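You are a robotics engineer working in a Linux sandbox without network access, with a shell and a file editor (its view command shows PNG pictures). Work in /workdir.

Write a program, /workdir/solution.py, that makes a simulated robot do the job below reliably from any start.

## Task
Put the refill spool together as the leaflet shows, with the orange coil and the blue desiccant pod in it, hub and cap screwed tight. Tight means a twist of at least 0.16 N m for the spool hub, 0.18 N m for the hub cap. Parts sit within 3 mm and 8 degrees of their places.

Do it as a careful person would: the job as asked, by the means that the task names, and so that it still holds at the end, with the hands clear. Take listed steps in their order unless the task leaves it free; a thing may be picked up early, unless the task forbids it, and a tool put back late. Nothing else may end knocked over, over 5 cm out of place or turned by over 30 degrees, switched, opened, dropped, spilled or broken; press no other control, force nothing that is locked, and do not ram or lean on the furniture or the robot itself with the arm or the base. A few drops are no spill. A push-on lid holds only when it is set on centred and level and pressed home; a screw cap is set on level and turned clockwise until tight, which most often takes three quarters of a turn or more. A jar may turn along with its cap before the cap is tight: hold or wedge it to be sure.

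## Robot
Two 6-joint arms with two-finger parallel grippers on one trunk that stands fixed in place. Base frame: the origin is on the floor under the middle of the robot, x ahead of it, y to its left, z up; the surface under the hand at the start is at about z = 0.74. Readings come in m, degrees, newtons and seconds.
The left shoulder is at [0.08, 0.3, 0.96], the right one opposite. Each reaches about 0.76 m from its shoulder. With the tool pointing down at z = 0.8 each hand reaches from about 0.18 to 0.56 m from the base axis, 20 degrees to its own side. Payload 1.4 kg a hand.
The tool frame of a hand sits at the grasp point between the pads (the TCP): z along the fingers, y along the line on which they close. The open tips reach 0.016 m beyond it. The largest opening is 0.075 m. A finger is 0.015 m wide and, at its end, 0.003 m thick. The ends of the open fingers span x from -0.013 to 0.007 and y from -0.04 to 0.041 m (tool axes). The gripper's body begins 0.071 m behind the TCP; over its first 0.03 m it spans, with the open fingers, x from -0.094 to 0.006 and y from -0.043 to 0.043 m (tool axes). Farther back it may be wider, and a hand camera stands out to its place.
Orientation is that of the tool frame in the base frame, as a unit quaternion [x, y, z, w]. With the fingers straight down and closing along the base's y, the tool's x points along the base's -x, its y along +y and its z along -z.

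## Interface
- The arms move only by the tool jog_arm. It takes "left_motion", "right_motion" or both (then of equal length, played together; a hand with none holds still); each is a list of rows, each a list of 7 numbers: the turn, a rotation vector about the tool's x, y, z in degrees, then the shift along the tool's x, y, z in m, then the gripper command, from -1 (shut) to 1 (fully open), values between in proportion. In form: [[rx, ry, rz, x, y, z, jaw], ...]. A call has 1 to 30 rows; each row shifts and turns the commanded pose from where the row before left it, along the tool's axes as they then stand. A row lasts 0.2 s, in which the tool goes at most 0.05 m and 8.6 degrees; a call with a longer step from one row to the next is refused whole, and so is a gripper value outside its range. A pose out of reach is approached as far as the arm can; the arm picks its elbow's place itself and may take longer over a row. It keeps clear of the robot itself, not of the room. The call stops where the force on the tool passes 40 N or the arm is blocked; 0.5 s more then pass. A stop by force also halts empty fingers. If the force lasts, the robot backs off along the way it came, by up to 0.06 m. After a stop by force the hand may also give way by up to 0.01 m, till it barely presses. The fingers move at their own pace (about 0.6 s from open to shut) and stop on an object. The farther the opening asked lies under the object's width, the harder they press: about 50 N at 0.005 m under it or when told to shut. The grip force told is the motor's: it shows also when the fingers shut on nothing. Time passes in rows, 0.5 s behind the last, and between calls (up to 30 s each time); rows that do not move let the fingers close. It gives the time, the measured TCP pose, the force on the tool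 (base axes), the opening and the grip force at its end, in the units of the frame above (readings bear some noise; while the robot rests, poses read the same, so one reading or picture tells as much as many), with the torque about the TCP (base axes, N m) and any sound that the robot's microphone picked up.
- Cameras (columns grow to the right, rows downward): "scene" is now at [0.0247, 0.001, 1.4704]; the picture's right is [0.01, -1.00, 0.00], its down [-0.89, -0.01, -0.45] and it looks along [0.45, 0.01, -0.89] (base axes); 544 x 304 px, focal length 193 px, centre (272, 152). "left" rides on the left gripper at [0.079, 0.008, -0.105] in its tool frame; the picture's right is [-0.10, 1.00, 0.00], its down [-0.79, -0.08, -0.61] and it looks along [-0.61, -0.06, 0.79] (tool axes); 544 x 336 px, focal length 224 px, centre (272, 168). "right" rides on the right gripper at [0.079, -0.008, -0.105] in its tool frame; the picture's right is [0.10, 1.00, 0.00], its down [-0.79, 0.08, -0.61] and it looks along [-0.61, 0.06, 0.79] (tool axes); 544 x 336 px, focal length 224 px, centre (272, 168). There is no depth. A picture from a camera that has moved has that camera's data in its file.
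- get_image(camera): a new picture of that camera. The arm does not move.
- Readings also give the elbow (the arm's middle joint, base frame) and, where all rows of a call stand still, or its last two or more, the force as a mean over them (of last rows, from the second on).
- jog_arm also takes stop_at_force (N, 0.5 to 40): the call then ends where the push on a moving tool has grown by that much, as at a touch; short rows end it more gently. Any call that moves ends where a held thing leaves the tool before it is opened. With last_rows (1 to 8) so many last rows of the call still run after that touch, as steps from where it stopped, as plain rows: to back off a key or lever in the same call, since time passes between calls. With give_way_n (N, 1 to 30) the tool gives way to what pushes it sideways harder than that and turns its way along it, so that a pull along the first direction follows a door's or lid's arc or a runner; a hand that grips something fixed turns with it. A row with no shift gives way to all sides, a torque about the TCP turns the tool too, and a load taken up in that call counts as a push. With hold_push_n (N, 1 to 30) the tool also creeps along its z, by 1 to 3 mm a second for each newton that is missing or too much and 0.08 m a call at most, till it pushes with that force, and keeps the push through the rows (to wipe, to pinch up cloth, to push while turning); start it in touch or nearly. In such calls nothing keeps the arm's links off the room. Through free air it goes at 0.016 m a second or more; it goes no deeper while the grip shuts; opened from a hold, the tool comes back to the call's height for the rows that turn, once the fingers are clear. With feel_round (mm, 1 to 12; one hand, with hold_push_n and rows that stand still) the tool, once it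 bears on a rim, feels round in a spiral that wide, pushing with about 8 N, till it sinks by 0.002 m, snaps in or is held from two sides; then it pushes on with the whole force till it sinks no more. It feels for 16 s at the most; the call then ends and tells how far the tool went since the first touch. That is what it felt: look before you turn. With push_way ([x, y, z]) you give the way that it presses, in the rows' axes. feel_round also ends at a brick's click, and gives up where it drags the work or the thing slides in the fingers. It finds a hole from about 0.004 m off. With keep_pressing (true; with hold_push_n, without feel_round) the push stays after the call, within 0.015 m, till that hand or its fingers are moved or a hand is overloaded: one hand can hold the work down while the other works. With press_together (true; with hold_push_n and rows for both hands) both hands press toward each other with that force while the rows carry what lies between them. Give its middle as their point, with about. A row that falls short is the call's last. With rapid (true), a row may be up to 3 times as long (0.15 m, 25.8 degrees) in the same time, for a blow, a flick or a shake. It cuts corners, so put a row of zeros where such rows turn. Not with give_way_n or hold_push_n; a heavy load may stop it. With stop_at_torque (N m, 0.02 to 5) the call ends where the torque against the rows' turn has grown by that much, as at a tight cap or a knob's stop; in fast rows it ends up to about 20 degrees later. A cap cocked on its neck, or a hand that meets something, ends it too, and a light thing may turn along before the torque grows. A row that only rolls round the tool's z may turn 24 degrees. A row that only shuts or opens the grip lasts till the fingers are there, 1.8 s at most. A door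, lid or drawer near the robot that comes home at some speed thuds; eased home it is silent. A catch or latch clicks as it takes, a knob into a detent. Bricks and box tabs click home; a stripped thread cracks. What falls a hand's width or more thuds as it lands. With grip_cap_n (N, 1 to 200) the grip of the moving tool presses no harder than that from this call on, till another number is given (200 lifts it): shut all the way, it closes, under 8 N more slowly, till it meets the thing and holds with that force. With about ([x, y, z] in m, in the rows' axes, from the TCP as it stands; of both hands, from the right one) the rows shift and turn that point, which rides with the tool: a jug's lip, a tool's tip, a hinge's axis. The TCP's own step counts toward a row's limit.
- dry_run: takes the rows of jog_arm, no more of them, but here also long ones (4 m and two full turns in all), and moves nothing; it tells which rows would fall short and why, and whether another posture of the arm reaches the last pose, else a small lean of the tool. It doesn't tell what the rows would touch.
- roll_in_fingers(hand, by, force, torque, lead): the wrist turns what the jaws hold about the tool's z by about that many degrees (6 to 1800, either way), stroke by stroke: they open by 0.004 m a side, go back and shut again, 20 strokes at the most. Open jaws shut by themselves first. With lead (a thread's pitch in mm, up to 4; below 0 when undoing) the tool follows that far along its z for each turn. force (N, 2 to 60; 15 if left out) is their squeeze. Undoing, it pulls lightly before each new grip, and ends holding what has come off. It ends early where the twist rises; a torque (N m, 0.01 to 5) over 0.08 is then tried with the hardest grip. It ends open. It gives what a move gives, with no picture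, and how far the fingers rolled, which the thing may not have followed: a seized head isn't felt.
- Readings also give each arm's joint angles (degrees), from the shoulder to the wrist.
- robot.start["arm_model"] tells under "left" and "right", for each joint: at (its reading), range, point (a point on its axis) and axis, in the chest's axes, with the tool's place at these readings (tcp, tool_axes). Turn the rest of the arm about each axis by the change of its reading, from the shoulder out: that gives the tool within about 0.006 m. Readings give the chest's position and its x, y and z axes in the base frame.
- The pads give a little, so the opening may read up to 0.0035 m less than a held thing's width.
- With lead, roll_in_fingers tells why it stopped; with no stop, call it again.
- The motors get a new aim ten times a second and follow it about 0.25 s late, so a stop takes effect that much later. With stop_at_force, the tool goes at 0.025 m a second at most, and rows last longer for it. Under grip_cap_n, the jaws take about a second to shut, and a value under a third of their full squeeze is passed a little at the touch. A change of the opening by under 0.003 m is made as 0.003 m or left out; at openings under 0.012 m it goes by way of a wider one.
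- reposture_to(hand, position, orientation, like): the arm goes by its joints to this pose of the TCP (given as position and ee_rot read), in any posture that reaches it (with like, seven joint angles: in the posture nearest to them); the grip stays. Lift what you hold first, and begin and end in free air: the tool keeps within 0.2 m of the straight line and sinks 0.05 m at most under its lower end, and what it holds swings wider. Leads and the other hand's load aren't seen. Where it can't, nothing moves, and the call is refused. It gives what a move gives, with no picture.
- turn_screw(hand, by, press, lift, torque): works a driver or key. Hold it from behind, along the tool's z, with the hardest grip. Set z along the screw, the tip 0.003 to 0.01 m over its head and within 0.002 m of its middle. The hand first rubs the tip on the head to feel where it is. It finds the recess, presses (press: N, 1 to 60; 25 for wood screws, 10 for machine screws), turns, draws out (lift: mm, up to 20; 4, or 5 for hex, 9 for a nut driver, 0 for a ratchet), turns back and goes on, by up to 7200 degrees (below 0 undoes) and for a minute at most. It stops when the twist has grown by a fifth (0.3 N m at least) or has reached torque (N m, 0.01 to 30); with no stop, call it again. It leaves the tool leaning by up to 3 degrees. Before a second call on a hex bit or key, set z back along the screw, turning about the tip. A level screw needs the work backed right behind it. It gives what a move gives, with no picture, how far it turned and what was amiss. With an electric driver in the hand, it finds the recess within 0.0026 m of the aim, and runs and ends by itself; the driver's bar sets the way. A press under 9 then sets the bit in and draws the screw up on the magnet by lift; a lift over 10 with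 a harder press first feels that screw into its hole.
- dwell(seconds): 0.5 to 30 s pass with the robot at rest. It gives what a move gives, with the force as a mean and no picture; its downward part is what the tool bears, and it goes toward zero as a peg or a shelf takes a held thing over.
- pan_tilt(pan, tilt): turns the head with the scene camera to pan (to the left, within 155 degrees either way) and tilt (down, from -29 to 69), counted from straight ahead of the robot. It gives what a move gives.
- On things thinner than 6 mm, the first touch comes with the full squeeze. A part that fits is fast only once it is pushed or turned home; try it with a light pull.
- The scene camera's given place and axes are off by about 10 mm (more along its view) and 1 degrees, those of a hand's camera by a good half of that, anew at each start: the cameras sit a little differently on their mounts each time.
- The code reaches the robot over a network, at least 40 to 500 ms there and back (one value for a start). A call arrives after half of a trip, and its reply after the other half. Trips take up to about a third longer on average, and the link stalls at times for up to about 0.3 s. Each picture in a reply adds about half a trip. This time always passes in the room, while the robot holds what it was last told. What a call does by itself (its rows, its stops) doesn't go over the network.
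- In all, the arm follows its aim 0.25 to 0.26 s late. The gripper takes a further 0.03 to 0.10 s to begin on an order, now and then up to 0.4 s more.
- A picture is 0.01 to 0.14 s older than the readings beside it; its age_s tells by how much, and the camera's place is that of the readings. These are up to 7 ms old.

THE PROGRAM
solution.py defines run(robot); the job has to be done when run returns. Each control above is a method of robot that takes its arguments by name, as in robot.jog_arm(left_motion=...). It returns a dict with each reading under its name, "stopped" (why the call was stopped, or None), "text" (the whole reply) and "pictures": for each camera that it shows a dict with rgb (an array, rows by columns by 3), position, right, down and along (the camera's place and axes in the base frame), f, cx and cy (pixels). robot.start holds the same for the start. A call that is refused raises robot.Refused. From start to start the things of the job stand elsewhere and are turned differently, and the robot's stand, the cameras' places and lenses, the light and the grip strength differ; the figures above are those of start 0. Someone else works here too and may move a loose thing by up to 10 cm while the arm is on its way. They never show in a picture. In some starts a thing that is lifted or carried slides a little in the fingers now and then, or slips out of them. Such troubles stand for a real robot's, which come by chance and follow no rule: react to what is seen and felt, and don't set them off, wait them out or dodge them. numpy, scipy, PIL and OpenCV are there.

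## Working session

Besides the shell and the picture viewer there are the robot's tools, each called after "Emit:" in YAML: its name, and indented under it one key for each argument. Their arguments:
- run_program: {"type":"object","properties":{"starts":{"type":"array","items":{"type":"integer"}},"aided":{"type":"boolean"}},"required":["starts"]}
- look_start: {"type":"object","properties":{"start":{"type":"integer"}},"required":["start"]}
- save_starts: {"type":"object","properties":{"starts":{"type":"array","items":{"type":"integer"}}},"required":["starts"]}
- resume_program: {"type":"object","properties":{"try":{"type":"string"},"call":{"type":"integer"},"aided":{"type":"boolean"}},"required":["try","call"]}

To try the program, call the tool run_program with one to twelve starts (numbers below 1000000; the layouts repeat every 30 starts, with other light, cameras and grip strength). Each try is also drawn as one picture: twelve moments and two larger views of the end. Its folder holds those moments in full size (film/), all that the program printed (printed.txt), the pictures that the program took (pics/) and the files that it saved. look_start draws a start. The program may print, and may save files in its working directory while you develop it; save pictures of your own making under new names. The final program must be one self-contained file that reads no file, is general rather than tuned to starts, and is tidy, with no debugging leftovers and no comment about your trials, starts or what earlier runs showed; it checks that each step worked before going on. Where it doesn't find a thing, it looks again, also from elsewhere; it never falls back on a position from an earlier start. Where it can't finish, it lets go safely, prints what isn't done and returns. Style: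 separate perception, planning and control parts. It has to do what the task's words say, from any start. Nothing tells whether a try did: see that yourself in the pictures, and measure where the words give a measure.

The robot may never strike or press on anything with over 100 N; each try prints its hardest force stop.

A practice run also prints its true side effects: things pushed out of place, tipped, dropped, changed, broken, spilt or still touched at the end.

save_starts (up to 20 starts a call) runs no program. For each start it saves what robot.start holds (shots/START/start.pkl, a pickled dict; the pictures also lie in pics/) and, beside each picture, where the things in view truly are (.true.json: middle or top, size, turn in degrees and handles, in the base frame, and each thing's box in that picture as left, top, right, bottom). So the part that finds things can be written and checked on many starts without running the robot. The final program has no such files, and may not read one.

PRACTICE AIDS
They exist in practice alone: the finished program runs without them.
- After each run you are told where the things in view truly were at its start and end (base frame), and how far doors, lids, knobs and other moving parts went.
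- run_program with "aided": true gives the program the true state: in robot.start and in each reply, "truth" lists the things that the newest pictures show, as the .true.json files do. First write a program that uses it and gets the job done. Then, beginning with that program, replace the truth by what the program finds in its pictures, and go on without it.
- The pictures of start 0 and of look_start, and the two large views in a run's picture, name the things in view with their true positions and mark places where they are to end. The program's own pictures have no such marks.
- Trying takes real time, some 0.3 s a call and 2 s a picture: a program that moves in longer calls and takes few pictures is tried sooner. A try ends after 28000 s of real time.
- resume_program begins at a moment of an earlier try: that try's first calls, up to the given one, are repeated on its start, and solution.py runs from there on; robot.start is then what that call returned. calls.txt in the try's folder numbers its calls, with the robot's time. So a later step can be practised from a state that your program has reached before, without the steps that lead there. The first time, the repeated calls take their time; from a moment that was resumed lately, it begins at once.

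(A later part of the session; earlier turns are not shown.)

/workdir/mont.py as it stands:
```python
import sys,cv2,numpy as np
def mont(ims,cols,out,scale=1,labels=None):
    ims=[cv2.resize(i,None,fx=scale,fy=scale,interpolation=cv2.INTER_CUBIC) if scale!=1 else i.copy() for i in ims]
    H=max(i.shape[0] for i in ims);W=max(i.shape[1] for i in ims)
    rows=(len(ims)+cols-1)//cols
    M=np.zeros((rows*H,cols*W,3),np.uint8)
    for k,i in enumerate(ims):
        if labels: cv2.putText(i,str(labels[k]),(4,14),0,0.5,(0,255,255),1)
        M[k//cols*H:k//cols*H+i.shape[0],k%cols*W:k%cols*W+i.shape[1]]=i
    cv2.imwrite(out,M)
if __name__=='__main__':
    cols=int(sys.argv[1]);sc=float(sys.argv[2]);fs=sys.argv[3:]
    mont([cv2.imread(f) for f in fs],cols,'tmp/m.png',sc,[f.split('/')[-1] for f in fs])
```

```bash
cd /workdir; cat src/d_plan.py src/e_ctrl.py
```

```text
# ======================================================================================
# Planning
# ======================================================================================

# How a part is taken: how far the finger tips reach below its top, how far from its axis,
# the width between the pads, the opening beforehand and the squeeze in newtons.
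Grip = namedtuple("Grip", "depth offset width opening force")
GRIPS = {
    "base": Grip(0.010, 0, 0.032, 0.054, 30),
    "coil": Grip(0.016, 0.0385, 0.036, 0.056, 40),
    "hub": Grip(0.015, 0, 0.040, 0.062, 30),
    "pod": Grip(0.008, 0, 0.028, 0.048, 12),
    "flange": Grip(0.0065, 0, 0.048, 0.066, 30),
    "cap": Grip(0.014, 0, 0.049, 0.070, 30),
}
TIP, PAD = 0.0157, 0.006
TOP_LEANS = np.array([5, 10, 15, 20, 25, 30, 35, 40]) * DEG
SIDE_LEANS = np.array([-50, -45, 50, 55]) * DEG
FLAT_LEANS = np.array([-50, -55, -60, -70, -80, 100, 110, 120, 130]) * DEG
SPINS = frame(about(2, np.arange(0, 360, 10) * DEG))
CARRY_HEIGHT = TABLE + 0.085

Transfer = namedtuple("Transfer", "cost side hold pick place target")


def hand_points(gap):
    """Points on the fingers and on the rest of the hand, in the tool frame."""
    finger = np.array([(5, 2, 16), (-5, 2, 16), (6, 6, 3), (-17, 3, 2), (6, 8, -10), (-12, 8, -12), (-31, 3, -13),
                       (6, 15, -30), (-20, 12, -30), (-45, 4, -28), (6, 24, -50), (-30, 22, -50), (-65, 8, -50)]) / 1000
    body = np.mgrid[-0.094:0.006:5j, -0.05:0.05:5j, -0.071:-0.071:1j].reshape(3, -1).T
    camera = np.mgrid[0.057:0.101:2j, -0.028:0.028:3j, -0.127:-0.085:2j].reshape(3, -1).T
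    wrist = np.mgrid[-0.094:0.0:2j, -0.04:0.04:2j, -0.2:-0.1:2j].reshape(3, -1).T
    return np.vstack([finger_points(finger, gap, side) for side in (-1, 1)]), np.vstack([body, camera, wrist])


def part_points(name):
    rim = about(2, np.arange(12) * 30 * DEG) @ (radius_of(name), 0, 0)
    return np.vstack([rim, rim + SHAPES[name].steps[0][2] * UP])


def distance_to(points, name, pose):
    local = carry(inverse(pose), points)
    out = np.hypot(local[..., 0], local[..., 1])
    return np.min([np.hypot(np.maximum(out - radius, 0), np.maximum(abs(local[..., 2] - (low + high) / 2)
                                                                    - (high - low) / 2, 0))
                   for radius, low, high in SHAPES[name].steps], axis=0)


def hold_for(name, lean, side=1):
    """A part's pose in the tool frame when the hand leans this much against its axis."""
    grip, height = GRIPS[name], SHAPES[name].height
    level, reach = (height - grip.depth, TIP) if abs(lean) < 44 * DEG else (0.66 * height, PAD)
    return frame(position=(0, 0, reach)) @ inverse(frame(tool_axes(0, lean), (0, side * grip.offset, level)))


def backed_off(tool, height=0.035, back=0.05):
    """The pose from which the hand's camera looks at what the hand is about to take."""
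    return shifted(tool, height * UP - back * tool[..., :3, 2])


class Planner:
    """Chooses arms, grips, spots and ways, from the chart and the parts' poses."""

    def __init__(self, models, chart, poses):
        self.models, self.chart, self.poses = models, chart, poses

    def room(self, points, skip=()):
        """How far sets of points keep from the parts and from the tall things on the table."""
        room = Chart.at(self.chart.clearance, points) + 0.25 * np.minimum(points[..., 2] - TABLE, 0.25) - 0.008
        for name, pose in self.poses.items():
            if name not in skip:
                room = np.minimum(room, distance_to(points, name, pose))
        return room.min(axis=-1)

    def hand_room(self, tools, gap, skip=()):
        """The hand's clearance; its fingers may come near the table and the skipped parts."""
        fingers, rest = (carry(tools, points) for points in hand_points(gap))
        return np.min([self.room(fingers, skip) - 0.002, fingers[..., 2].min(axis=-1) - TABLE + 0.008,
                       self.room(rest, skip) - 0.005, rest[..., 2].min(axis=-1) - TABLE - 0.008], axis=0)

    def strain(self, side, tools, gap, skip=()):
        """How awkward it is to work at these tool poses; infinite where it can't be done."""
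        model = self.models[side]
        margin = np.min([model.margin(t) for t in (tools, raised(tools, 0.08), backed_off(tools))], axis=0)
        cost = np.full(margin.shape, np.inf)
        within = margin > 1.5 * DEG
        if within.any():
            room, q = self.hand_room(tools[within], gap, skip), model.backward(tools[within])
            cost[within] = (np.where(room > 0, 3 * np.maximum(0, 1 - room / 0.01), np.inf)
                            + 3 * np.maximum(0, 1 - margin[within] / (12 * DEG)) + 0.3 * abs(q[:, 5]) + 0.5 * abs(q[:, 4]))
        return cost

    def tool_for(self, side, name, hold, poses, skip=()):
        """For each of a part's poses, the least strain and the tool pose that has it."""
        tools = poses[:, None] @ SPINS @ inverse(hold)
        level = abs(tools[..., 2, 1] - np.median(tools[..., 2, 1], axis=1, keepdims=True)) < 0.1
        level &= tools[..., 2, 2] < -0.4
        cost = np.full(level.shape, np.inf)
        cost[level] = self.strain(side, tools[level], GRIPS[name].opening, (name, *skip))
        best = cost.argmin(axis=1)
        return cost.min(axis=1), tools[np.arange(len(poses)), best]

    def transfer(self, name, start, targets, penalties=0, sides=SIDES, skip=()):
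        """The easiest way for one hand to take a part and set it at one of the targets."""
        upright = [abs(pose[2, 2]) > 0.7 for pose in (start, targets[0])]
        leans = (FLAT_LEANS, SIDE_LEANS, TOP_LEANS)[sum(upright)]
        best = None
        for side, lean, wall in product(sides, leans, (1, -1) if GRIPS[name].offset else (1,)):
            hold = hold_for(name, lean, wall)
            (taking,), (pick,) = self.tool_for(side, name, hold, start[None])
            taking += 4 * abs(lean - 17 * DEG) * all(upright)
            if np.isfinite(taking) and (best is None or taking < best.cost):
                setting, places = self.tool_for(side, name, hold, targets, skip)
                costs = taking + setting + penalties
                index = costs.argmin()
                if np.isfinite(costs[index]) and (best is None or costs[index] < best.cost):
                    best = Transfer(costs[index], side, hold, pick, places[index], targets[index])
        return best

    def ease_of_taking(self, name, poses, leans, sides):
        walls = (1, -1) if GRIPS[name].offset else (1,)
        return np.min([self.tool_for(side, name, hold_for(name, lean, wall), poses)[0] + 2 * (abs(lean) > 26 * DEG)
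                       for side, lean, wall in product(sides, leans, walls)], axis=0)

    def approach(self, name, sides, near):
        """A move on the table that brings a part closer to standing ready for one of these arms."""
        start = self.poses[name]
        places, spare = self.spots(name)
        if not len(places):
            return None
        crowding = 2 * np.maximum(0, 1 - spare / 0.04) + 2 * np.linalg.norm(places - near, axis=1)
        targets = np.array([standing(place) for place in places])
        ease = self.ease_of_taking(name, targets, TOP_LEANS[2::2], sides)
        plan = self.transfer(name, start, targets, crowding + ease)
        if name not in ROLLERS or tilt_of(start) < 45 * DEG or (plan and plan.cost < 6):
            return plan
        best = np.argsort(crowding + np.minimum(ease, 9))[:20]
        targets = np.array([lying(name, places[i], yaw) for i in best for yaw in np.arange(0, 360, 30) * DEG])
        ease = self.ease_of_taking(name, targets, SIDE_LEANS, SIDES)
        turned = self.transfer(name, start, targets, np.repeat(crowding[best], 12) + 2 * ease + 2)
        return min((p for p in (plan, turned) if p), key=lambda p: p.cost, default=None)

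    def spots(self, name, gap=0.03):
        """Places on the table that have room for a part, and how much they have to spare."""
        places = np.mgrid[0.28:0.62:0.03, -0.48:0.49:0.04].reshape(2, -1).T
        spare = Chart.at(self.chart.room, places) - 0.01
        for other, pose in self.poses.items():
            if other != name:
                spare = np.minimum(spare, np.linalg.norm(places - middle_of(other, pose)[:2], axis=1) - extent_of(other))
        spare -= extent_of(name) + gap
        return places[spare > 0], spare[spare > 0]

    def way(self, side, start, goal, gap, held=None):
        """Poses from start to goal over everything on the table; held is (name, hold)."""
        model = self.models[side]
        points = np.vstack(hand_points(gap) + ((carry(held[1], part_points(held[0])),) if held else ()))

        def lifted(pose, extra=0.0):
            return raised(pose, max(0, CARRY_HEIGHT + extra - carry(pose, points)[:, 2].min()))

        def leg(a, b):
            first, last = model.backward(a), model.backward(b)
            shares = np.linspace(0, 1, int(max(np.abs(last - first).max() / (6 * DEG), apart(a, b)[0] / 0.03)) + 2)[1:]
            swung = model.forward(first + np.outer(shares, last - first))
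            straight = frame(swung[:, :3, :3], a[:3, 3] + np.outer(shares, b[:3, 3] - a[:3, 3]))
            return list(np.where((model.margin(straight) > 0)[:, None, None], straight, swung))

        up, over = lifted(start), lifted(goal)
        ways = []
        for pull in (0, 0.06, 0.12):
            stops = [up, over] if not pull else [up] + [self._pulled(model, p, pull) for p in (up, over)] + [over]
            poses = [lifted(pose) for a, b in zip(stops, stops[1:]) for pose in leg(a, b)]
            room = self.room(carry(np.array(poses), points), held[:1] if held else ())
            ways.append((min(room.min() - min(room[0], room[-1], 0.02), 0) - 0.01 * pull, poses))
            if ways[-1][0] > -0.004:
                break
        return leg(start, up) + max(ways, key=lambda way: way[0])[1] + leg(over, goal)

    @staticmethod
    def _pulled(model, pose, distance):
        pulled = shifted(pose, (-distance, 0, 0.5 * distance))
        return pulled if model.margin(pulled) > 0 else pose

    def viewpoints(self, side, point, distances, yaws=np.arange(-100, 101, 20), leans=(-10, 0, 10, 20, 30, 40)):
        """Reachable, clear tool poses whose camera has a point well in view."""
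        model = self.models[side]
        yaws, leans, distances = np.array(list(product(yaws, leans, distances))).T
        axes = tool_axes(model.heading(point) + yaws * DEG, leans * DEG)
        tools = frame(axes, point - distances[:, None] * axes[:, :, 2])
        tools = tools[model.margin(tools) > 4 * DEG]
        return tools[self.hand_room(tools, 0.075) > 0.012] if len(tools) else tools

    def calibration_views(self, side, names, count=9):
        """Views of the wide parts that differ most in the arm's joints."""
        tools = np.vstack([self.viewpoints(side, middle_of(name, self.poses[name]), (0.14, 0.2, 0.28))
                           for name in names])
        tools = tools[(tools[:, 2, 3] > TABLE + 0.115) & (tools[:, 0, 3] > 0.25)]
        tools = tools[(self.hand_room(tools, 0.075) > 0.045) & (tools[:, 1, 3] * SIGN[side] > -0.12)]
        if not len(tools):
            return []
        joints = self.models[side].backward(tools) * [1.5, 1.5, 1.5, 1, 1, 0.7]
        distance, chosen = np.linalg.norm(joints - joints.mean(axis=0), axis=1), []
        for _ in range(count):
            chosen.append(distance.argmax())
            gaps = np.linalg.norm(joints - joints[chosen[-1]], axis=1)
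            distance = gaps if len(chosen) == 1 else np.minimum(distance, gaps)
        return [tools[i] for i in sorted(set(chosen), key=lambda i: joints[i, 5] * SIGN[side])]


def parked(side):
    return frame(tool_axes(SIGN[side] * 45 * DEG, 0), (0.25, SIGN[side] * 0.52, 0.96))


# ======================================================================================
# Control
# ======================================================================================

class Link:
    """The connection to the robot; it keeps the newest readings."""

    def __init__(self, robot):
        self.robot, self.readings = robot, robot.start

    def call(self, name, **arguments):
        try:
            reply = getattr(self.robot, name)(**arguments)
        except self.robot.Refused as refusal:
            raise Trouble(f"{name} was refused: {refusal}") from refusal
        if "left_position" in reply:
            self.readings = reply
        return reply

    def picture(self, camera):
        return self.call("get_image", camera=camera)["pictures"][camera]


class Arm:
    """One arm with its hand and camera.

    The joints are springs with friction. The motors' aim is kept here, and is set beyond the
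    goal by the lag that friction causes and by the stretch that a wanted force needs.
    """

    STIFFNESS = np.array([80.0, 80.0, 80.0, 10.0, 10.0, 10.0])
    LAG = np.array([[0.38, 1.2, 0.5, 0.5, 0.5, 0.55], [0.38, 1.5, 0.8, 0.8, 0.55, 0.6]]) * DEG
    FULL_GAP = 0.075

    def __init__(self, link, side):
        self.link, self.side = link, side
        start = link.robot.start
        self.kinematics = Kinematics(start["arm_model"][side], np.round(start["chest position"], 3))
        self.model = ArmModel(self.kinematics)
        self.aim = self.read_pose()
        self.given_mount = inverse(self.aim) @ given_pose(start["pictures"][side])
        self.mount = self.given_mount
        self.lag = self.LAG.copy()
        self.opening = self.FULL_GAP
        self.held = self.hold = None
        self.weight = 0.0

    # ---- readings

    def read_pose(self):
        readings = self.link.readings
        return frame(Rotation.from_quat(readings[self.side + "_ee_rot"]).as_matrix(),
                     readings[self.side + "_position"])

    def joints(self):
        return self.kinematics.backward(self.read_pose())

    def pose(self):
        return self.model.forward(self.joints())

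    def gap(self):
        return self.link.readings[self.side + "_finger_gap"]

    def snapshot(self):
        """A picture of the hand's camera with the joint angles at which it was taken."""
        picture = self.link.picture(self.side)
        return picture, self.kinematics.backward(given_pose(picture) @ inverse(self.given_mount))

    def view_of(self, picture, q):
        return hand_view(picture, self.model.forward(q), self.mount, self.gap())

    def look(self):
        return self.view_of(*self.snapshot())

    # ---- aims

    def play(self, aims, **options):
        """Send the motors through these joint aims, one row each or more for long steps."""
        jaw = float(np.clip(2 * self.opening / self.FULL_GAP - 1, -1, 1))
        rows = []
        for q in aims:
            start, goal = self.aim, self.kinematics.forward(q)
            distance, angle = apart(start, goal)
            count = int(max(distance / 0.045, angle / (8 * DEG))) + 1
            for i in range(1, count + 1):
                pose = blend(start, goal, i / count)
                step = inverse(self.aim) @ pose
                rows.append([*map(float, turn_of(step[:3, :3]) / DEG), *map(float, step[:3, 3]), jaw])
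                self.aim = pose
        for first in range(0, len(rows), 30):
            reply = self.link.call("jog_arm", **{self.side + "_motion": rows[first:first + 30]}, **options)
            if reply["stopped"]:
                raise Trouble(f"the {self.side} arm was stopped: {reply['stopped']}")

    def bearing(self, q, press=0.0):
        """The aim at which the joints rest at q, with the load in the hand and a downward push."""
        tool = self.kinematics.forward(q)
        point = middle_of(self.held, tool @ self.hold) if self.held else tool[:3, 3]
        return q + self.kinematics.joint_torques(q, point, (self.weight - press) * UP) / self.STIFFNESS

    def lead(self, way):
        """How far the aims must run ahead of joints that are to move this way."""
        return np.clip(way / (0.1 * DEG), -1, 1) * np.where(way > 0, *self.lag)

    def follow(self, poses, press=0.0, learn=False):
        """Take the tool through poses, let the joints come to rest and ease off the lead."""
        path = np.vstack([self.joints(), self.model.backward(np.array(poses))])
        ways = np.diff(path, axis=0) * min(len(poses), 4)
        aims = [self.bearing(q, press) + self.lead(way) for q, way in zip(path[1:], ways)]
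        first = [self.bearing(path[0], press) + 0.7 * self.lead(ways[0])] * (len(poses) > 1)
        self.play(first + aims + aims[-1:] * 2 + [self.bearing(path[-1], press)])
        if learn:
            short = path[-1] - self.joints()
            self.lag += 0.35 * np.array([short * (ways[-1] > 0.1 * DEG), -short * (ways[-1] < -0.1 * DEG)])
            self.lag = np.clip(self.lag, 0.3 * self.LAG, 2 * self.LAG)

    def slide(self, goal, step=0.008, press=0.0, learn=False):
        """Move the tool along a straight line."""
        start = self.pose()
        distance, angle = apart(start, goal)
        count = int(max(distance, angle * 0.2) / step) + 1
        self.follow([blend(start, goal, i / count) for i in range(1, count + 1)], press, learn)

    def settle(self, goal, point=(0, 0, TIP), within=0.0005, tries=6):
        """Creep up on a goal until a point of the tool is this near to it, seen from above."""
        point = np.array([point], float)
        wanted = carry(goal, point)[0]
        shares, ways = np.zeros(6), np.zeros(6)
        for _ in range(tries):
            q, pose = self.joints(), self.pose()
            error = wanted - carry(pose, point)[0]
            near = abs(error[2]) < 0.0015 and apart(pose, goal)[1] < 0.7 * DEG
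            if near and np.hypot(*error[:2]) < within:
                break
            way = self.model.backward(goal) - q
            if near and np.hypot(*error[:2]) < 0.002:
                slope = jacobian(lambda x: carry(self.model.forward(q + np.r_[0, 0, 0, x, 0]), point)[0, :2], np.zeros(2))[1]
                way = np.r_[0, 0, 0, np.linalg.solve(slope, error[:2]), 0]
            way *= abs(way) > np.array([0.04, 0.07, 0.07, 0.07, 0.07, 0.2]) * DEG
            shares = np.where(way * ways > 0, shares + 0.18, 0.8)
            ways = way
            self.play([self.bearing(q + way) + shares * self.lead(10 * way)] * 3 + [self.bearing(q + way)])
        return wanted - carry(self.pose(), point)[0]

    # ---- fingers

    def set_opening(self, opening, **options):
        self.opening = opening
        self.play([self.kinematics.backward(self.aim)] * 2, **options)

    def shut(self, force):
        self.set_opening(0, grip_cap_n=force)
        return self.gap()
```

```bash
cd /workdir; cat src/f_job.py devlog.py exp7.py; cat runs/014_start1/out.txt
```

```text
# ======================================================================================
# The job
# ======================================================================================

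WIDE = ("base", "coil", "flange")
WEIGHTS = {"base": 0.4, "coil": 2.0, "hub": 0.3, "pod": 0.2, "flange": 0.4, "cap": 0.1}


def is_clear(sighting, support=0.7, count=25):
    return sighting is not None and sighting.support >= support and sighting.count >= count


class Workshop:
    """The robot at its table: it knows where the parts are and can move them."""

    def __init__(self, robot):
        self.link = Link(robot)
        self.arms = {side: Arm(self.link, side) for side in SIDES}
        self.poses, self.chart, self.head_error = {}, None, np.zeros(3)

    @property
    def planner(self):
        return Planner({side: arm.model for side, arm in self.arms.items()}, self.chart, self.poses)

    # ---- getting about

    def go(self, arm, goal):
        other = self.arms[SIDES[arm.side == "left"]]
        if apart(other.pose(), parked(other.side))[0] > 0.05:
            self.travel(other, parked(other.side))
        self.travel(arm, goal)

    def travel(self, arm, goal):
        held = (arm.held, arm.hold) if arm.held else None
        way = self.planner.way(arm.side, arm.pose(), goal, arm.gap(), held)
        arm.follow(way[:-1] + [blend(way[-2], goal, 0.6), goal])

    def park(self):
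        for arm in self.arms.values():
            if apart(arm.pose(), parked(arm.side))[0] > 0.05:
                if self.chart:
                    self.travel(arm, parked(arm.side))
                else:
                    arm.slide(parked(arm.side), 0.03)

    # ---- looking

    def head_view(self, picture):
        return View(picture, shifted(given_pose(picture), self.head_error))

    def prepare(self):
        self.park()
        self.link.call("pan_tilt", pan=0, tilt=56)
        picture = self.link.picture("scene")
        places = survey(self.head_view(picture), SHAPES, Chart.X < 0.85)
        self.poses.update({name: standing(place) for name, place in places.items()})
        self.chart = Chart(self.head_view(picture), self.poses)
        spots = self.calibrate_arms()
        self.head_error[:2] = np.mean([spots[name] - places[name] for name in spots], axis=0)
        self.poses.update({name: standing(spots.get(name, place + self.head_error[:2])) for name, place in places.items()})
        self.chart = Chart(self.head_view(picture), self.poses)

    def calibrate_arms(self):
        names = [name for name in WIDE if name in self.poses]
        pictures = []
        for side, arm in self.arms.items():
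            own = []
            for tool in self.planner.calibration_views(side, names):
                self.go(arm, tool)
                own.append(arm.snapshot())
            arm.mount = fit_mount([picture for picture, _ in own], arm.gap(), arm.given_mount)
            pictures += [(arm, *shot) for shot in own]
        places = {name: self.poses[name][:2, 3] for name in names}
        for rough in (True, False):
            shots = []
            for arm, picture, q in pictures:
                view = arm.view_of(picture, q)
                others = {**self.poses, **{name: standing(place) for name, place in places.items()}}
                for name in names:
                    if rough:
                        near = np.hypot(Chart.X - places[name][0], Chart.Y - places[name][1]) < 0.085
                        sighting = search(view, name, near, {}, 0.025, 4 * DEG)
                    else:
                        spread = spread_on_table(others[name], 0.003, 0.003, DEG)
                        sighting = trace(view, name, others[name], spread, others, (5, 3, 2, 2))
                    if is_clear(sighting, count=60):
                        shots.append((arm.side, q, arm.mount, sighting))
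            models, places, misses = calibrate(self.planner.models, shots, places)
            note("calibrated", len(shots), np.percentile(misses, [50, 90, 100]).round(1))
            for side, model in models.items():
                self.arms[side].model = model
        return places

    def surroundings(self, arm, view):
        """The poses of all parts at the moment of a view, the one in the hand included."""
        held = {arm.held: view.pose @ inverse(arm.mount) @ arm.hold} if arm.held else {}
        return {**self.poses, **held}

    def sight(self, arm, view, name, slack=0.004):
        guess = self.poses[name]
        sighting = trace(view, name, guess, spread_on_table(guess, slack, 0.0015, 0.3 * DEG), self.surroundings(arm, view))
        note("sight", name, sighting, guess)
        return sighting if is_clear(sighting) else None

    def spot(self, arm, name):
        """Look for a part from where the hand is, and note its pose if it shows."""
        view = arm.look()
        sighting = self.sight(arm, view, name) or search(view, name, self.chart.field, self.surroundings(arm, view))
        if is_clear(sighting):
            self.poses[name] = sighting.pose
        return is_clear(sighting)

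    def locate(self, arm, name):
        """Find a part, from farther off if need be, and tell how far it is from where it was."""
        was = middle_of(name, self.poses[name])
        if not self.spot(arm, name):
            self.view_from(arm, was, 0.24)
            if not self.spot(arm, name):
                raise Trouble(f"the {name} does not show where it was")
        return np.linalg.norm(middle_of(name, self.poses[name]) - was)

    def view_from(self, arm, point, distance):
        tools = self.planner.viewpoints(arm.side, point, (distance,))
        q = arm.model.backward(tools)
        self.go(arm, tools[(abs(q[:, 5]) + abs(q[:, 4]) + 2 * abs(tools[:, 2, 2] + 1)).argmin()])

    def check_hold(self, arm, spread=(0.002, 0.0007, 0.001, 1 * DEG, 2 * DEG)):
        view = arm.look()
        others = self.surroundings(arm, view)
        sighting = trace(view, arm.held, others[arm.held], spread, others)
        note("hold", arm.held, sighting, others[arm.held])
        if not is_clear(sighting, 0.6):
            raise Trouble(f"the {arm.held} does not sit in the hand as it should")
        arm.hold = arm.mount @ inverse(view.pose) @ sighting.pose
        return view

    # ---- handling

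    def tool_at(self, pose, hold, like):
        """The tool pose for a hold on a part at this pose, spun about its axis to be most like another."""
        local = inverse(pose) @ like @ hold
        spin = np.arctan2(local[1, 0] - local[0, 1], local[0, 0] + local[1, 1])
        return pose @ frame(about(2, spin)) @ inverse(hold)

    def pick(self, name, plan):
        arm, grip = self.arms[plan.side], GRIPS[name]
        arm.opening = arm.FULL_GAP
        self.go(arm, backed_off(plan.pick))
        if self.locate(arm, name) > 0.01:
            return False
        tool = self.tool_at(self.poses[name], plan.hold, plan.pick)
        above = grip.depth + 0.012 if abs(self.poses[name][2, 2]) > 0.7 else 0.04
        arm.opening = grip.opening
        arm.slide(raised(tool, above), learn=True)
        if self.locate(arm, name) > 0.005:
            return False
        tool = self.tool_at(self.poses[name], plan.hold, plan.pick)
        arm.slide(tool, 0.005)
        error = arm.settle(tool, within=0.001, tries=4)
        gap = arm.shut(grip.force)
        note("grip", name, error * 1000, gap, self.link.readings[arm.side + "_finger_force"])
        if abs(gap - grip.width) > 0.005:
            raise Trouble(f"the fingers did not close on the {name}")
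        pose = self.poses.pop(name)
        arm.held, arm.hold = name, inverse(arm.pose()) @ pose @ frame(about(2, 0))
        arm.hold = inverse(arm.pose()) @ self.tool_at(pose, plan.hold, arm.pose()) @ plan.hold
        arm.weight = WEIGHTS[name]
        arm.slide(raised(arm.pose(), 0.04))
        self.check_hold(arm)
        return True

    def release(self, arm, rise=0.05):
        name = arm.held
        self.poses[name] = arm.pose() @ arm.hold
        arm.held, arm.weight = None, 0.0
        arm.play([arm.joints()] * 2)
        arm.set_opening(GRIPS[name].opening)
        arm.slide(raised(arm.pose(), rise))

    def set_down(self, arm, plan):
        name = arm.held
        tool = self.tool_at(plan.target, arm.hold, plan.place)
        self.go(arm, raised(tool, 0.03))
        self.check_hold(arm)
        tool = self.tool_at(plan.target, arm.hold, plan.place)
        arm.slide(raised(tool, 0.004), 0.005)
        arm.settle(raised(tool, 0.003), arm.hold[:3, 3], 0.002, 2)
        arm.slide(raised(tool, -0.002), 0.003)
        note("down", name, (arm.pose() @ arm.hold - plan.target)[:3, 3] * 1000)
        self.release(arm)
        self.poses[name] = plan.target
        self.locate(arm, name)


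import pickle, traceback
np.set_printoptions(precision=2, suppress=True, linewidth=200)
LOG=[];TRUTH={};OUT=open('out.txt','w');SPY=[]
SHORT={'spool base':'base','filament coil':'coil','desiccant pod':'pod','top flange':'flange','spool hub':'hub','hub cap':'cap'}
class Spy:
    def __init__(s,robot):
        s.r=robot;s.start=robot.start;s.Refused=robot.Refused;s.n=0;s.t=0;s.note('start',{},robot.start);SPY.append(s)
    def note(s,name,kw,rep):
        for t in rep.get('truth') or []: TRUTH[SHORT.get(t['name'],t['name'])]=t
        s.t=rep.get('time',s.t)
        LOG.append((name,kw,rep))
        if rep.get('stopped'): note('STOPPED',name,rep['stopped'])
        for k in rep:
            if 'sound' in k or 'hear' in k: note('SOUND',k,rep[k])
        return rep
    def __getattr__(s,name):
        def f(**kw):
            s.n+=1
            return s.note(name,kw,getattr(s.r,name)(**kw))
        return f
def save(): pickle.dump(LOG,open('log.pkl','wb'))
def note(*a):
    a=list(a)
    if a[0] in('sight','hold'):
        g,guess=a[2],a[3];a=a[:2]
        if g is None: a.append('none')
        else:
            d=offset_between(guess,g.pose) if a[0]=='hold' else np.r_[(g.pose-guess)[:3,3],offset_between(guess,g.pose)[3:]]
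            a+=['s%.2f n%d'%(g.support,g.count),(d*[1e3,1e3,1e3,57.3,57.3]).round(1),'at',(middle_of(g.name,g.pose)*1000).round(1)]
            if g.name in TRUTH: a+=['err',((middle_of(g.name,g.pose)-TRUTH[g.name]['centre'])*1000).round(),'tilt',TRUTH[g.name]['tilt']]
            draw(g,a[0])
    print('%d %.0fs'%(SPY[-1].n,SPY[-1].t),*[round(float(x),4) if isinstance(x,float) else x for x in a],file=OUT,flush=True)
def draw(g,tag):
    v=g.view;im=cv2.resize(np.clip(v.rgb[...,::-1]*170,0,255).astype(np.uint8),None,fx=2,fy=2,interpolation=cv2.INTER_CUBIC)
    for p in silhouette(v,g.name,g.pose,{})[1]: cv2.circle(im,tuple(((p+.5)*2).astype(int)),1,(0,255,0),-1)
    cv2.imwrite('v%03d_%s_%s.jpg'%(SPY[-1].n,tag,g.name),im)
def dump(w,name):
    d=dict(poses=w.poses,chart=w.chart,head_error=w.head_error,arms={s:{k:v for k,v in a.__dict__.items() if k!='link'} for s,a in w.arms.items()})
    def plain(x):
        if isinstance(x,dict): return {k:plain(v) for k,v in x.items()}
        if isinstance(x,(Chart,Kinematics,ArmModel)): return ('OBJ',type(x).__name__,plain(x.__dict__))
        return x
    d.update({k:v for k,v in w.__dict__.items() if k not in d and k!='link'})
    pickle.dump(plain(d),open(name+'.pkl','wb'));note('DUMP',name)
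def run(robot):
    w=Workshop(Spy(robot))
    try:
        w.prepare();note({n:((p[:2,3]-TRUTH[n]['centre'][:2])*1000).round() for n,p in w.poses.items()})
        # coil
        seat=lambda z: standing(w.poses['base'][:2,3],TABLE+z)
        for k in range(4):
            plan=w.planner.transfer('coil',w.poses['coil'],seat(.003)[None],skip=('base',));note('plan',plan.side,plan.cost)
            arm=w.arms[plan.side]
            if k==0:
                w.go(arm,backed_off(plan.place));w.locate(arm,'base');continue
            if w.pick('coil',plan): break
        w.set_down(arm,plan)
        w.go(arm,backed_off(plan.place,.06,.06));w.locate(arm,'base');w.locate(arm,'coil')
        # hub
        for k in range(4):
            c=middle_of('hub',w.poses['hub']);tools=w.planner.viewpoints('left',c,(.09,));arm=w.arms['left']
            eye=(tools@arm.mount)[:,:3,3]-c
            cost=abs(unit(eye)@w.poses['hub'][:3,2])*(k>0)*3+abs(arm.model.backward(tools)[:,5])*.2-unit(eye)[:,2]
            w.go(arm,tools[cost.argmin()]);v=arm.look();g=search(v,'hub',w.chart.field,w.poses);note('sight','hub',g,w.poses['hub'])
            m=thread_marks(v,g.pose);note('marks',np.array(m)*100);w.poses['hub']=g.pose if m[1]>m[0] else reversed_part('hub',g.pose)
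            if k: break
        for k in range(5):
            if tilt_of(w.poses['hub'])<.3: break
            plan=w.planner.approach('hub',('left',),np.array([.4,.25]));arm=w.arms[plan.side]
            note('plan',plan.side,plan.cost,plan.target[:3,2:].ravel(),arm.model.backward(plan.pick)/DEG,arm.model.backward(plan.place)/DEG)
            if w.pick('hub',plan): w.set_down(arm,plan)
        arm=w.arms['left']
        for k in range(4):
            plan=w.planner.transfer('hub',w.poses['hub'],seat(.003)[None],skip=('base','coil'),sides=('left',));note('plan',plan.side,plan.cost)
            if w.pick('hub',plan): break
        tool=w.tool_at(plan.target,arm.hold,plan.place)
        w.go(arm,raised(tool,.045));v=w.check_hold(arm);w.locate(arm,'base');w.locate(arm,'coil')
        dump(w,'hover')
    except Exception: note(traceback.format_exc())
    finally: save()
41 112s calibrated 21 [ 1.7  3.2 11.4]
41 112s calibrated 37 [1.8 3.3 6.4]
41 112s {'cap': array([-15.,  -1.]), 'base': array([-12.,   1.]), 'hub': array([-15.,  -4.]), 'flange': array([-12.,  -0.]), 'pod': array([-6., -1.]), 'coil': array([-11.,   0.])}
41 112s plan left 0.195
44 127s sight base s1.00 n143 [ 1.2 -1.9  0.3 -0.   0.2] at [325.1 126.8 748.8] err [-11.  -1.   1.] tilt 0
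44 127s plan left 0.1944
46 131s sight coil s0.80 n146 [1.3 0.  1.2 0.2 0.2] at [486.9 165.3 758.2] err [-10.   0.   1.] tilt 0
48 135s sight coil s0.79 n131 [ 0.4 -0.5  0.4 -0.1 -0.1] at [487.3 164.8 758.6] err [-10.  -0.   2.] tilt 0
54 147s grip coil [ 0.02 -1.15 -1.38] 0.0376 36.0
56 150s hold coil s0.78 n105 [-2.8  1.2 -2.9 -0.7  1.6] at [484.1 167.2 789.6] err [-9.  1.  3.] tilt 3
58 154s hold coil s0.79 n112 [ 0.6  0.2 -3.1  0.5 -1.6] at [324.8 127.  787.7] err [-11.   0.   2.] tilt 2
60 160s down coil [-1.21  0.56  2.28]
64 165s sight coil s0.86 n138 [-1.1  1.   2.4  0.3  0.4] at [324.1 127.8 762.4] err [-11.  -0.   1.] tilt 0
66 169s sight base s0.98 n79 [-0.3  1.   0.4 -0.   0. ] at [324.8 127.9 749.2] err [-10.  -0.   1.] tilt 0
67 169s sight coil s0.86 n148 [-0.   0.8  0.1  0.3  0.3] at [324.2 128.5 762.5] err [-11.   0.   1.] tilt 0
69 174s sight hub s0.91 n104 [  1.5 -21.7  19.8 -57.3   1.5] at [322.7 284.2 759.9] err [-12.   1.  -0.] tilt 90
69 174s marks [7.47 0.14]
71 176s sight hub s0.87 n98 [ -0.7 -54.    0.2  -0.7  -0.1] at [323.1 284.2 760.4] err [-12.   1.   0.] tilt 90
71 176s marks [7.33 0.11]
71 176s plan left 6.7989 [-1.    0.43  0.    0.32  0.    0.76] [ -4.42  18.91  45.78 -66.9   12.8   93.23] [  2.12  29.45  29.08 -71.99   1.55  -2.48]
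73 183s sight hub s0.87 n102 [ 0.4 -0.8 -1.1 -1.1  0. ] at [323.  283.4 759.4] err [-12.   0.  -1.] tilt 90
75 186s sight hub s0.88 n102 [-0.5  2.5  0.  -0.   0.1] at [322.5 285.9 759.4] err [-12.   3.  -1.] tilt 90
79 196s grip hub [-0.21 -0.33  0.32] 0.0399 26.6
81 199s hold hub s0.81 n48 [-0.6 -0.  -0.3 -0.  -0.1] at [322.9 286.6 799.9] err [-13.   4.  -1.] tilt 90
83 205s hold hub s0.67 n39 [-1.5 -0.  -0.9  0.3  1.7] at [401.3 321.1 789.8] err [-10.   2.  -0.] tilt 88
85 210s down hub [ 1.26  0.34 -0.84]
89 217s sight hub s0.94 n110 [ 0.9  3.3 -0.7  0.4  0. ] at [400.9 323.2 759.6] err [-10.   2.  -0.] tilt 90
89 217s plan left 2.1983 [0.   0.31 0.   0.32 1.   0.74] [   3.68   19.36   61.21 -123.97   -0.48   -2.7 ] [ 31.27  51.74  17.26 -34.08 -31.86  36.42]
91 221s sight hub s0.75 n95 [ 1.2 -0.3  0.6  0.1  0.2] at [402.1 322.8 760.3] err [-9.  2.  0.] tilt 90
93 224s sight hub s0.68 n91 [-1.9 -1.5  1.3 -0.5 -0.3] at [400.2 321.6 761.4] err [-11.   1.   1.] tilt 90
95 230s sight hub s0.86 n104 [-1.9 -1.5 -0.7 -0.7  0.1] at [400.2 321.6 759.6] err [-11.   1.  -0.] tilt 90
100 248s grip hub [ 0.26 -0.05  0.14] 0.0399 27.1
102 251s hold hub s0.27 n34 [ 2.   0.5  0.8 -0.1  2.8] at [400.8 321.2 806.1] err [-12.   1.   3.] tilt 91
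102 251s Traceback (most recent call last):
  File "solution.py", line 1333, in run
    if w.pick('hub',plan): w.set_down(arm,plan)
       ~~~~~~^^^^^^^^^^^^
  File "solution.py", line 1237, in pick
    self.check_hold(arm)
    ~~~~~~~~~~~~~~~^^^^^
  File "solution.py", line 1201, in check_hold
    raise Trouble(f"the {arm.held} does not sit in the hand as it should")
<run_path>.Trouble: the hub does not sit in the hand as it should
```

```bash
cd /workdir; ls runs/014_start1; python3 mont.py 2 0.7 runs/014_start1/v095_sight_hub.jpg runs/014_start1/v102_hold_hub.jpg runs/014_start1/v081_hold_hub.jpg runs/014_start1/v067_sight_coil.jpg
```

```text
calls.txt
film
film.png
log.pkl
out.txt
pics
printed.txt
solution.py
v044_sight_base.jpg
v046_sight_coil.jpg
v048_sight_coil.jpg
v056_hold_coil.jpg
v058_hold_coil.jpg
v064_sight_coil.jpg
v066_sight_base.jpg
v067_sight_coil.jpg
v069_sight_hub.jpg
v071_sight_hub.jpg
v073_sight_hub.jpg
v075_sight_hub.jpg
v081_hold_hub.jpg
v083_hold_hub.jpg
v089_sight_hub.jpg
v091_sight_hub.jpg
v093_sight_hub.jpg
v095_sight_hub.jpg
v102_hold_hub.jpg
```

View /workdir/tmp/m.png

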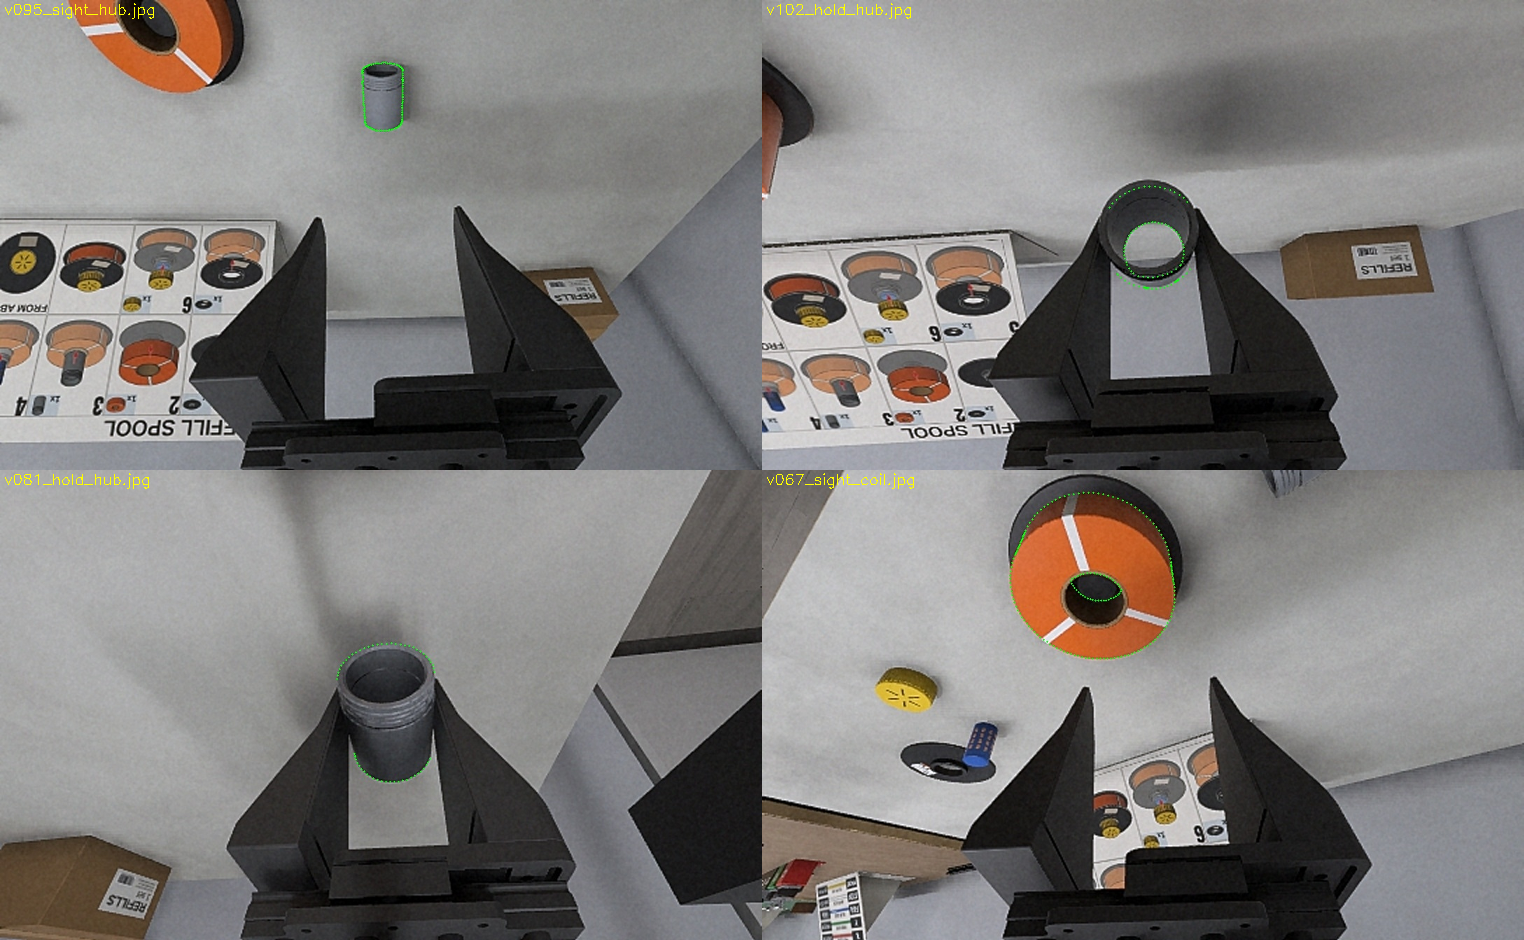

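```bash
cd /workdir; cat d2.py t4.py t3.py; ls tmp | head -80 | tr '\n' ' '; ls runs | awk -F_ '{print $1}' | uniq -c | tr '\n' ' '
```

```text
import pickle,glob,sys,os
for f in sorted(glob.glob('src/[a-e]_*.py')): exec(compile(open(f).read(),f,'exec'))
from mont import mont
np.set_printoptions(precision=4, suppress=True, linewidth=200)
SHORT={'spool base':'base','filament coil':'coil','desiccant pod':'pod','top flange':'flange','spool hub':'hub','hub cap':'cap'}
def rundir(st,n=None): return sorted(glob.glob(f'runs/{n or "*"}_start{st}'))[0 if n is None else -1]
def pics(d):
    log=pickle.load(open(d+'/log.pkl','rb'));last=log[0][2];truth={};out=[]
    for i,(name,kw,r) in enumerate(log):
        if 'left_position' in r: last=r
        for t in r.get('truth') or []: truth[SHORT.get(t['name'],t['name'])]=t
        if name=='get_image':
            for c,p in r['pictures'].items(): out.append(dict(i=i,cam=c,pic=p,rd=last,truth=dict(truth)))
    return log[0][2],out
def bgr(p): return np.ascontiguousarray(p['rgb'][...,::-1])
from d2 import *
from t3 import FakeLink
ims=[]
def draw(v,n,pose,o,col=(0,255,0),k=4,W=50):
    pts,px,nr,ch=silhouette(v,n,pose,{a:b for a,b in o.items() if a!=n})
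    c=v.project(middle_of(n,pose)[None])[0];x0,y0=np.clip(c-W,0,v.size-2*W).astype(int)
    im=cv2.resize(np.clip(v.rgb[y0:y0+2*W,x0:x0+2*W,::-1]*170,0,255).astype(np.uint8),None,fx=k,fy=k,interpolation=cv2.INTER_CUBIC)
    for p in px: cv2.circle(im,tuple((((p-[x0,y0])+.5)*k).astype(int)),1,col,-1)
    return im
if __name__=='__main__':
  out=[]
  for st in range(30,60):
    s,P=pics(rundir(st));C=pickle.load(open(f'tmp/cal{st}.pkl','rb'));L=FakeLink(s);A={h:Arm(L,h) for h in SIDES}
    for h in SIDES: A[h].model=ArmModel(A[h].kinematics,C['errors'][h])
    o={n:standing(x) for n,x in C['spots'].items()};line='';T=P[-1]['truth'];off=np.mean([C['spots'][n]-T[n]['centre'][:2] for n in C['spots']],0)
    for p in P[2:]:
        h=p['cam'];L.readings=p['rd'];v=hand_view(p['pic'],A[h].pose(),C['M'][h],.075)
        c=np.r_[T['hub']['centre'][:2]+off,.76];u=v.project(c[None])[0];d=np.linalg.norm(c-v.pose[:3,3])
        if d>.3 or abs(u[0]-272)>150 or not 35<u[1]<125: continue
        g=search(v,'hub',np.hypot(Chart.X-c[0],Chart.Y-c[1])<.13,o)
        if g is None: line+=' NONE';out.append([st]+[np.nan]*7);continue
        m=thread_marks(v,g.pose);ps=g.pose if m[1]>m[0] else reversed_part('hub',g.pose)
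        g=trace(v,'hub',ps,spread_on_table(ps,.003),o,(2,2))
        yaw=wrap(np.arctan2(g.pose[1,2],g.pose[0,2])-T['hub']['yaw']*DEG)/DEG
        out.append([st,yaw,*((middle_of('hub',g.pose)-c)*1000),g.support,min(m)*100,max(m)*100])
        if len(ims)<12 and (abs(g.pose[2,2])>.5 or g.support<.75 or max(m)<2*min(m) or st%10==0): ims.append(draw(v,'hub',g.pose,o))
  out=np.array(out);np.save('tmp/hub.npy',out)
  print(len(out),np.isnan(out[:,1]).sum());o=out[~np.isnan(out[:,1])]
  print(np.percentile(o[:,2:],[0,10,50,90,100],axis=0).round(2))
  print(' '.join(f'{int(s)}:'+','.join('%d'%y for y in o[o[:,0]==s,1]) for s in range(30,60)))
  print(np.sort(o[:,7]/o[:,6]).round(1)[:15])
  mont(ims,4,'tmp/m.png')
from d2 import *
import time
class FakeLink:
    def __init__(s,start): s.robot=s;s.start=start;s.readings=start
def process(st):
    t0=time.time()
    s,P=pics(rundir(st));v=View(P[0]['pic'],given_pose(P[0]['pic']));pl=survey(v,SHAPES,Chart.X<.85);ch=Chart(v,{n:standing(x) for n,x in pl.items()})
    L=FakeLink(s);A={h:Arm(L,h) for h in SIDES};M={};F=[];line=''
    for h in SIDES:
        ps=[p for p in P if p['cam']==h][1:]
        L.readings=ps[0]['rd'];nom=inverse(A[h].read_pose())@given_pose(ps[0]['pic'])
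        try: M[h]=fit_mount([p['pic'] for p in ps],A[h].gap(),nom)
        except Trouble as e: line+=' MOUNTFAIL';M[h]=nom
        line+=f' m{((M[h]-nom)[:3,3]*1000).round().astype(int)}'
        for p in ps: L.readings=p['rd'];F.append((h,A[h].joints(),p))
    big=('base','coil','flange');shots=[]
    for h,q,p in F:
        v=hand_view(p['pic'],A[h].model.forward(q),M[h],.075)
        for n in big:
            g=search(v,n,np.hypot(Chart.X-pl[n][0],Chart.Y-pl[n][1])<.085,{},.025,4*DEG)
            if g and g.count>60 and g.support>.7: shots.append((h,q,M[h],g))
    n1=len(shots);t1=time.time()
    models,spots,err=calibrate({h:A[h].model for h in SIDES},shots,{n:pl[n] for n in big})
    shots=[];e1=err
    for h,q,p in F:
        v=hand_view(p['pic'],models[h].forward(q),M[h],.075);o={n:standing(spots.get(n,pl[n])) for n in pl}
        for n in big:
            g=trace(v,n,o[n],spread_on_table(o[n],.003,.003,1*DEG),o,(5,3,2,2))
            if g and g.count>60 and g.support>.7: shots.append((h,q,M[h],g))
    models,spots,err=calibrate(models,shots,spots)
    T=P[-1]['truth'];e=np.array([spots[n]-T[n]['centre'][:2] for n in big])*1000
    print(st,line,n1,'%.1f %.1f|'%(np.median(e1),e1.max()),[sum(s[0]==h for s in shots) for h in SIDES],'%.1f %.1f'%(np.median(err),err.max()),'off',e.mean(0).round(),'rel',abs(e-e.mean(0)).max().round(1),'t %.0f %.0f'%(t1-t0,time.time()-t1),flush=True)
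    pickle.dump(dict(M=M,errors={h:models[h].errors for h in SIDES},spots=spots,pl=pl),open(f'tmp/cal{st}.pkl','wb'))
if __name__=='__main__':
    for st in map(int,sys.argv[1:]): process(st)
a.txt all.png b.txt ba.py cal30.pkl cal31.pkl cal32.pkl cal33.pkl cal34.pkl cal35.pkl cal36.pkl cal37.pkl cal38.pkl cal39.pkl cal40.pkl cal41.pkl cal42.pkl cal43.pkl cal44.pkl cal45.pkl cal46.pkl cal47.pkl cal48.pkl cal49.pkl cal50.pkl cal51.pkl cal52.pkl cal53.pkl cal54.pkl cal55.pkl cal56.pkl cal57.pkl cal58.pkl cal59.pkl err.py err2.py fing.py fing2.py fing3.py frames.pkl hub.npy leaf.png m.png mounts.pkl rect.pkl reg.py tips.py       1 002       1 004       1 005       3 006       1 007       6 008      12 009      12 010       2 011       1 012       1 013       1 014 
```

```bash
cd /workdir; time python3 t4.py; for w in 0.2 0.4; do sed -i "s/return np.array(\[.*9.0 if colour == GREY else -9.0\]).*/return np.array([-$w, -$w, -$w, 8.0]) * (1 if colour == GREY else -1)/; s/return np.array(\[-[0-9.]*, -[0-9.]*, -[0-9.]*, 8.0\])/return np.array([-$w, -$w, -$w, 8.0])/" src/c_see.py; grep -n "8.0\])" src/c_see.py; python3 t4.py; done
```

```text
96 5
[[ -5.41 -24.63  -7.48   0.47   0.04   0.17]
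 [ -3.09  -1.38  -2.13   0.73   0.07   0.39]
 [ -0.08   0.93   0.3    0.86   0.13   1.74]
 [  2.47   4.09   2.76   0.92   0.29   5.12]
 [ 14.46  15.03   3.89   0.97   1.07  10.66]]
30:-178,178,179,0 31:0,0 32:0,0 33:0,0,0,-1,0 34:-179,0 35:0,0 36:0,-1 37:-1,0,0,-1 38:0,-3 39:0,0 40:179,0,0,-1,0 41:0,1 42:0,-1 43:0,0,0,0 44:0,0 45:0,0 46:0,0 47:179,0,0 48:0,0,1,0 49:1,0,0,0 50:0,0 51:0,0,0,-1 52:0,-4 53:0,0,0 54:0,0 55:0,-179,179,179,-179 56:0,-1,0,0 57:0,0,0 58:0,0,0,0 59:-3,0,-1,0,0
[1.  1.1 1.1 1.1 1.3 1.4 1.4 1.6 1.7 2.  2.  2.  2.3 2.3 2.5]
251:        return np.array([-0.2, -0.2, -0.2, 8.0]) * (1 if colour == GREY else -1)
96 3
[[-4.55 -9.69 -6.95  0.56  0.04  0.17]
 [-2.93 -1.11 -2.53  0.78  0.07  0.39]
 [ 0.04  0.97  0.19  0.87  0.14  1.91]
 [ 2.67  4.06  2.51  0.94  0.36  5.12]
 [11.83 11.31  4.2   0.98  1.32 10.56]]
30:0,0,0,0 31:0,0 32:0,-4 33:0,0,-1,-1,0 34:1,-1 35:0,0 36:0,-1 37:-1,0,0,-2 38:0,0 39:0,0 40:179,0,0,-1,0 41:0,1 42:0,-1 43:0,0,0,0,0 44:0,0 45:0,0 46:0,0 47:0,1 48:0,0,1,0 49:1,0,0,0 50:0,0 51:0,0,0,-1 52:0,0 53:0,0,0,0 54:0,-1 55:0,-179,0,0,-179 56:0,-1,0,0 57:0,0,0,0 58:0,0,0,-1 59:-3,0,-1,0,0
[1.  1.1 1.1 1.1 1.3 1.3 1.4 1.6 1.7 1.9 1.9 2.1 2.2 2.3 2.5]
251:        return np.array([-0.4, -0.4, -0.4, 8.0]) * (1 if colour == GREY else -1)
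96 2
[[-4.55 -7.94 -6.52  0.6   0.04  0.18]
 [-2.96 -1.09 -2.57  0.76  0.07  0.39]
 [ 0.07  0.94  0.09  0.87  0.14  2.02]
 [ 3.25  4.52  2.75  0.95  0.36  5.57]
 [11.93 11.29  4.16  0.98  1.3  10.08]]
30:0,0,0,0 31:0,0 32:0,-1 33:0,0,-1,-1,0 34:1,-1 35:0,0 36:0,-1 37:-1,0,0,-2 38:0,-1 39:0,0 40:179,0,0,-1,0 41:0,1 42:0,-1 43:0,0,0,0,0 44:0,0 45:0,0 46:0,0 47:0,0 48:0,0,0,1,0 49:1,0,0,0 50:0,0 51:0,0,0,-1 52:0,1 53:0,0,0,0 54:0,-1 55:0,-179,0,0,-179 56:0,-1,0,0 57:0,0,0,0 58:0,0,0,-1 59:-1,0,0,0,0
[1.  1.1 1.2 1.2 1.3 1.3 1.4 1.4 1.6 1.9 2.  2.1 2.1 2.2 2.4]
real	0m24.098s
user	0m23.683s
sys	0m0.412s
```

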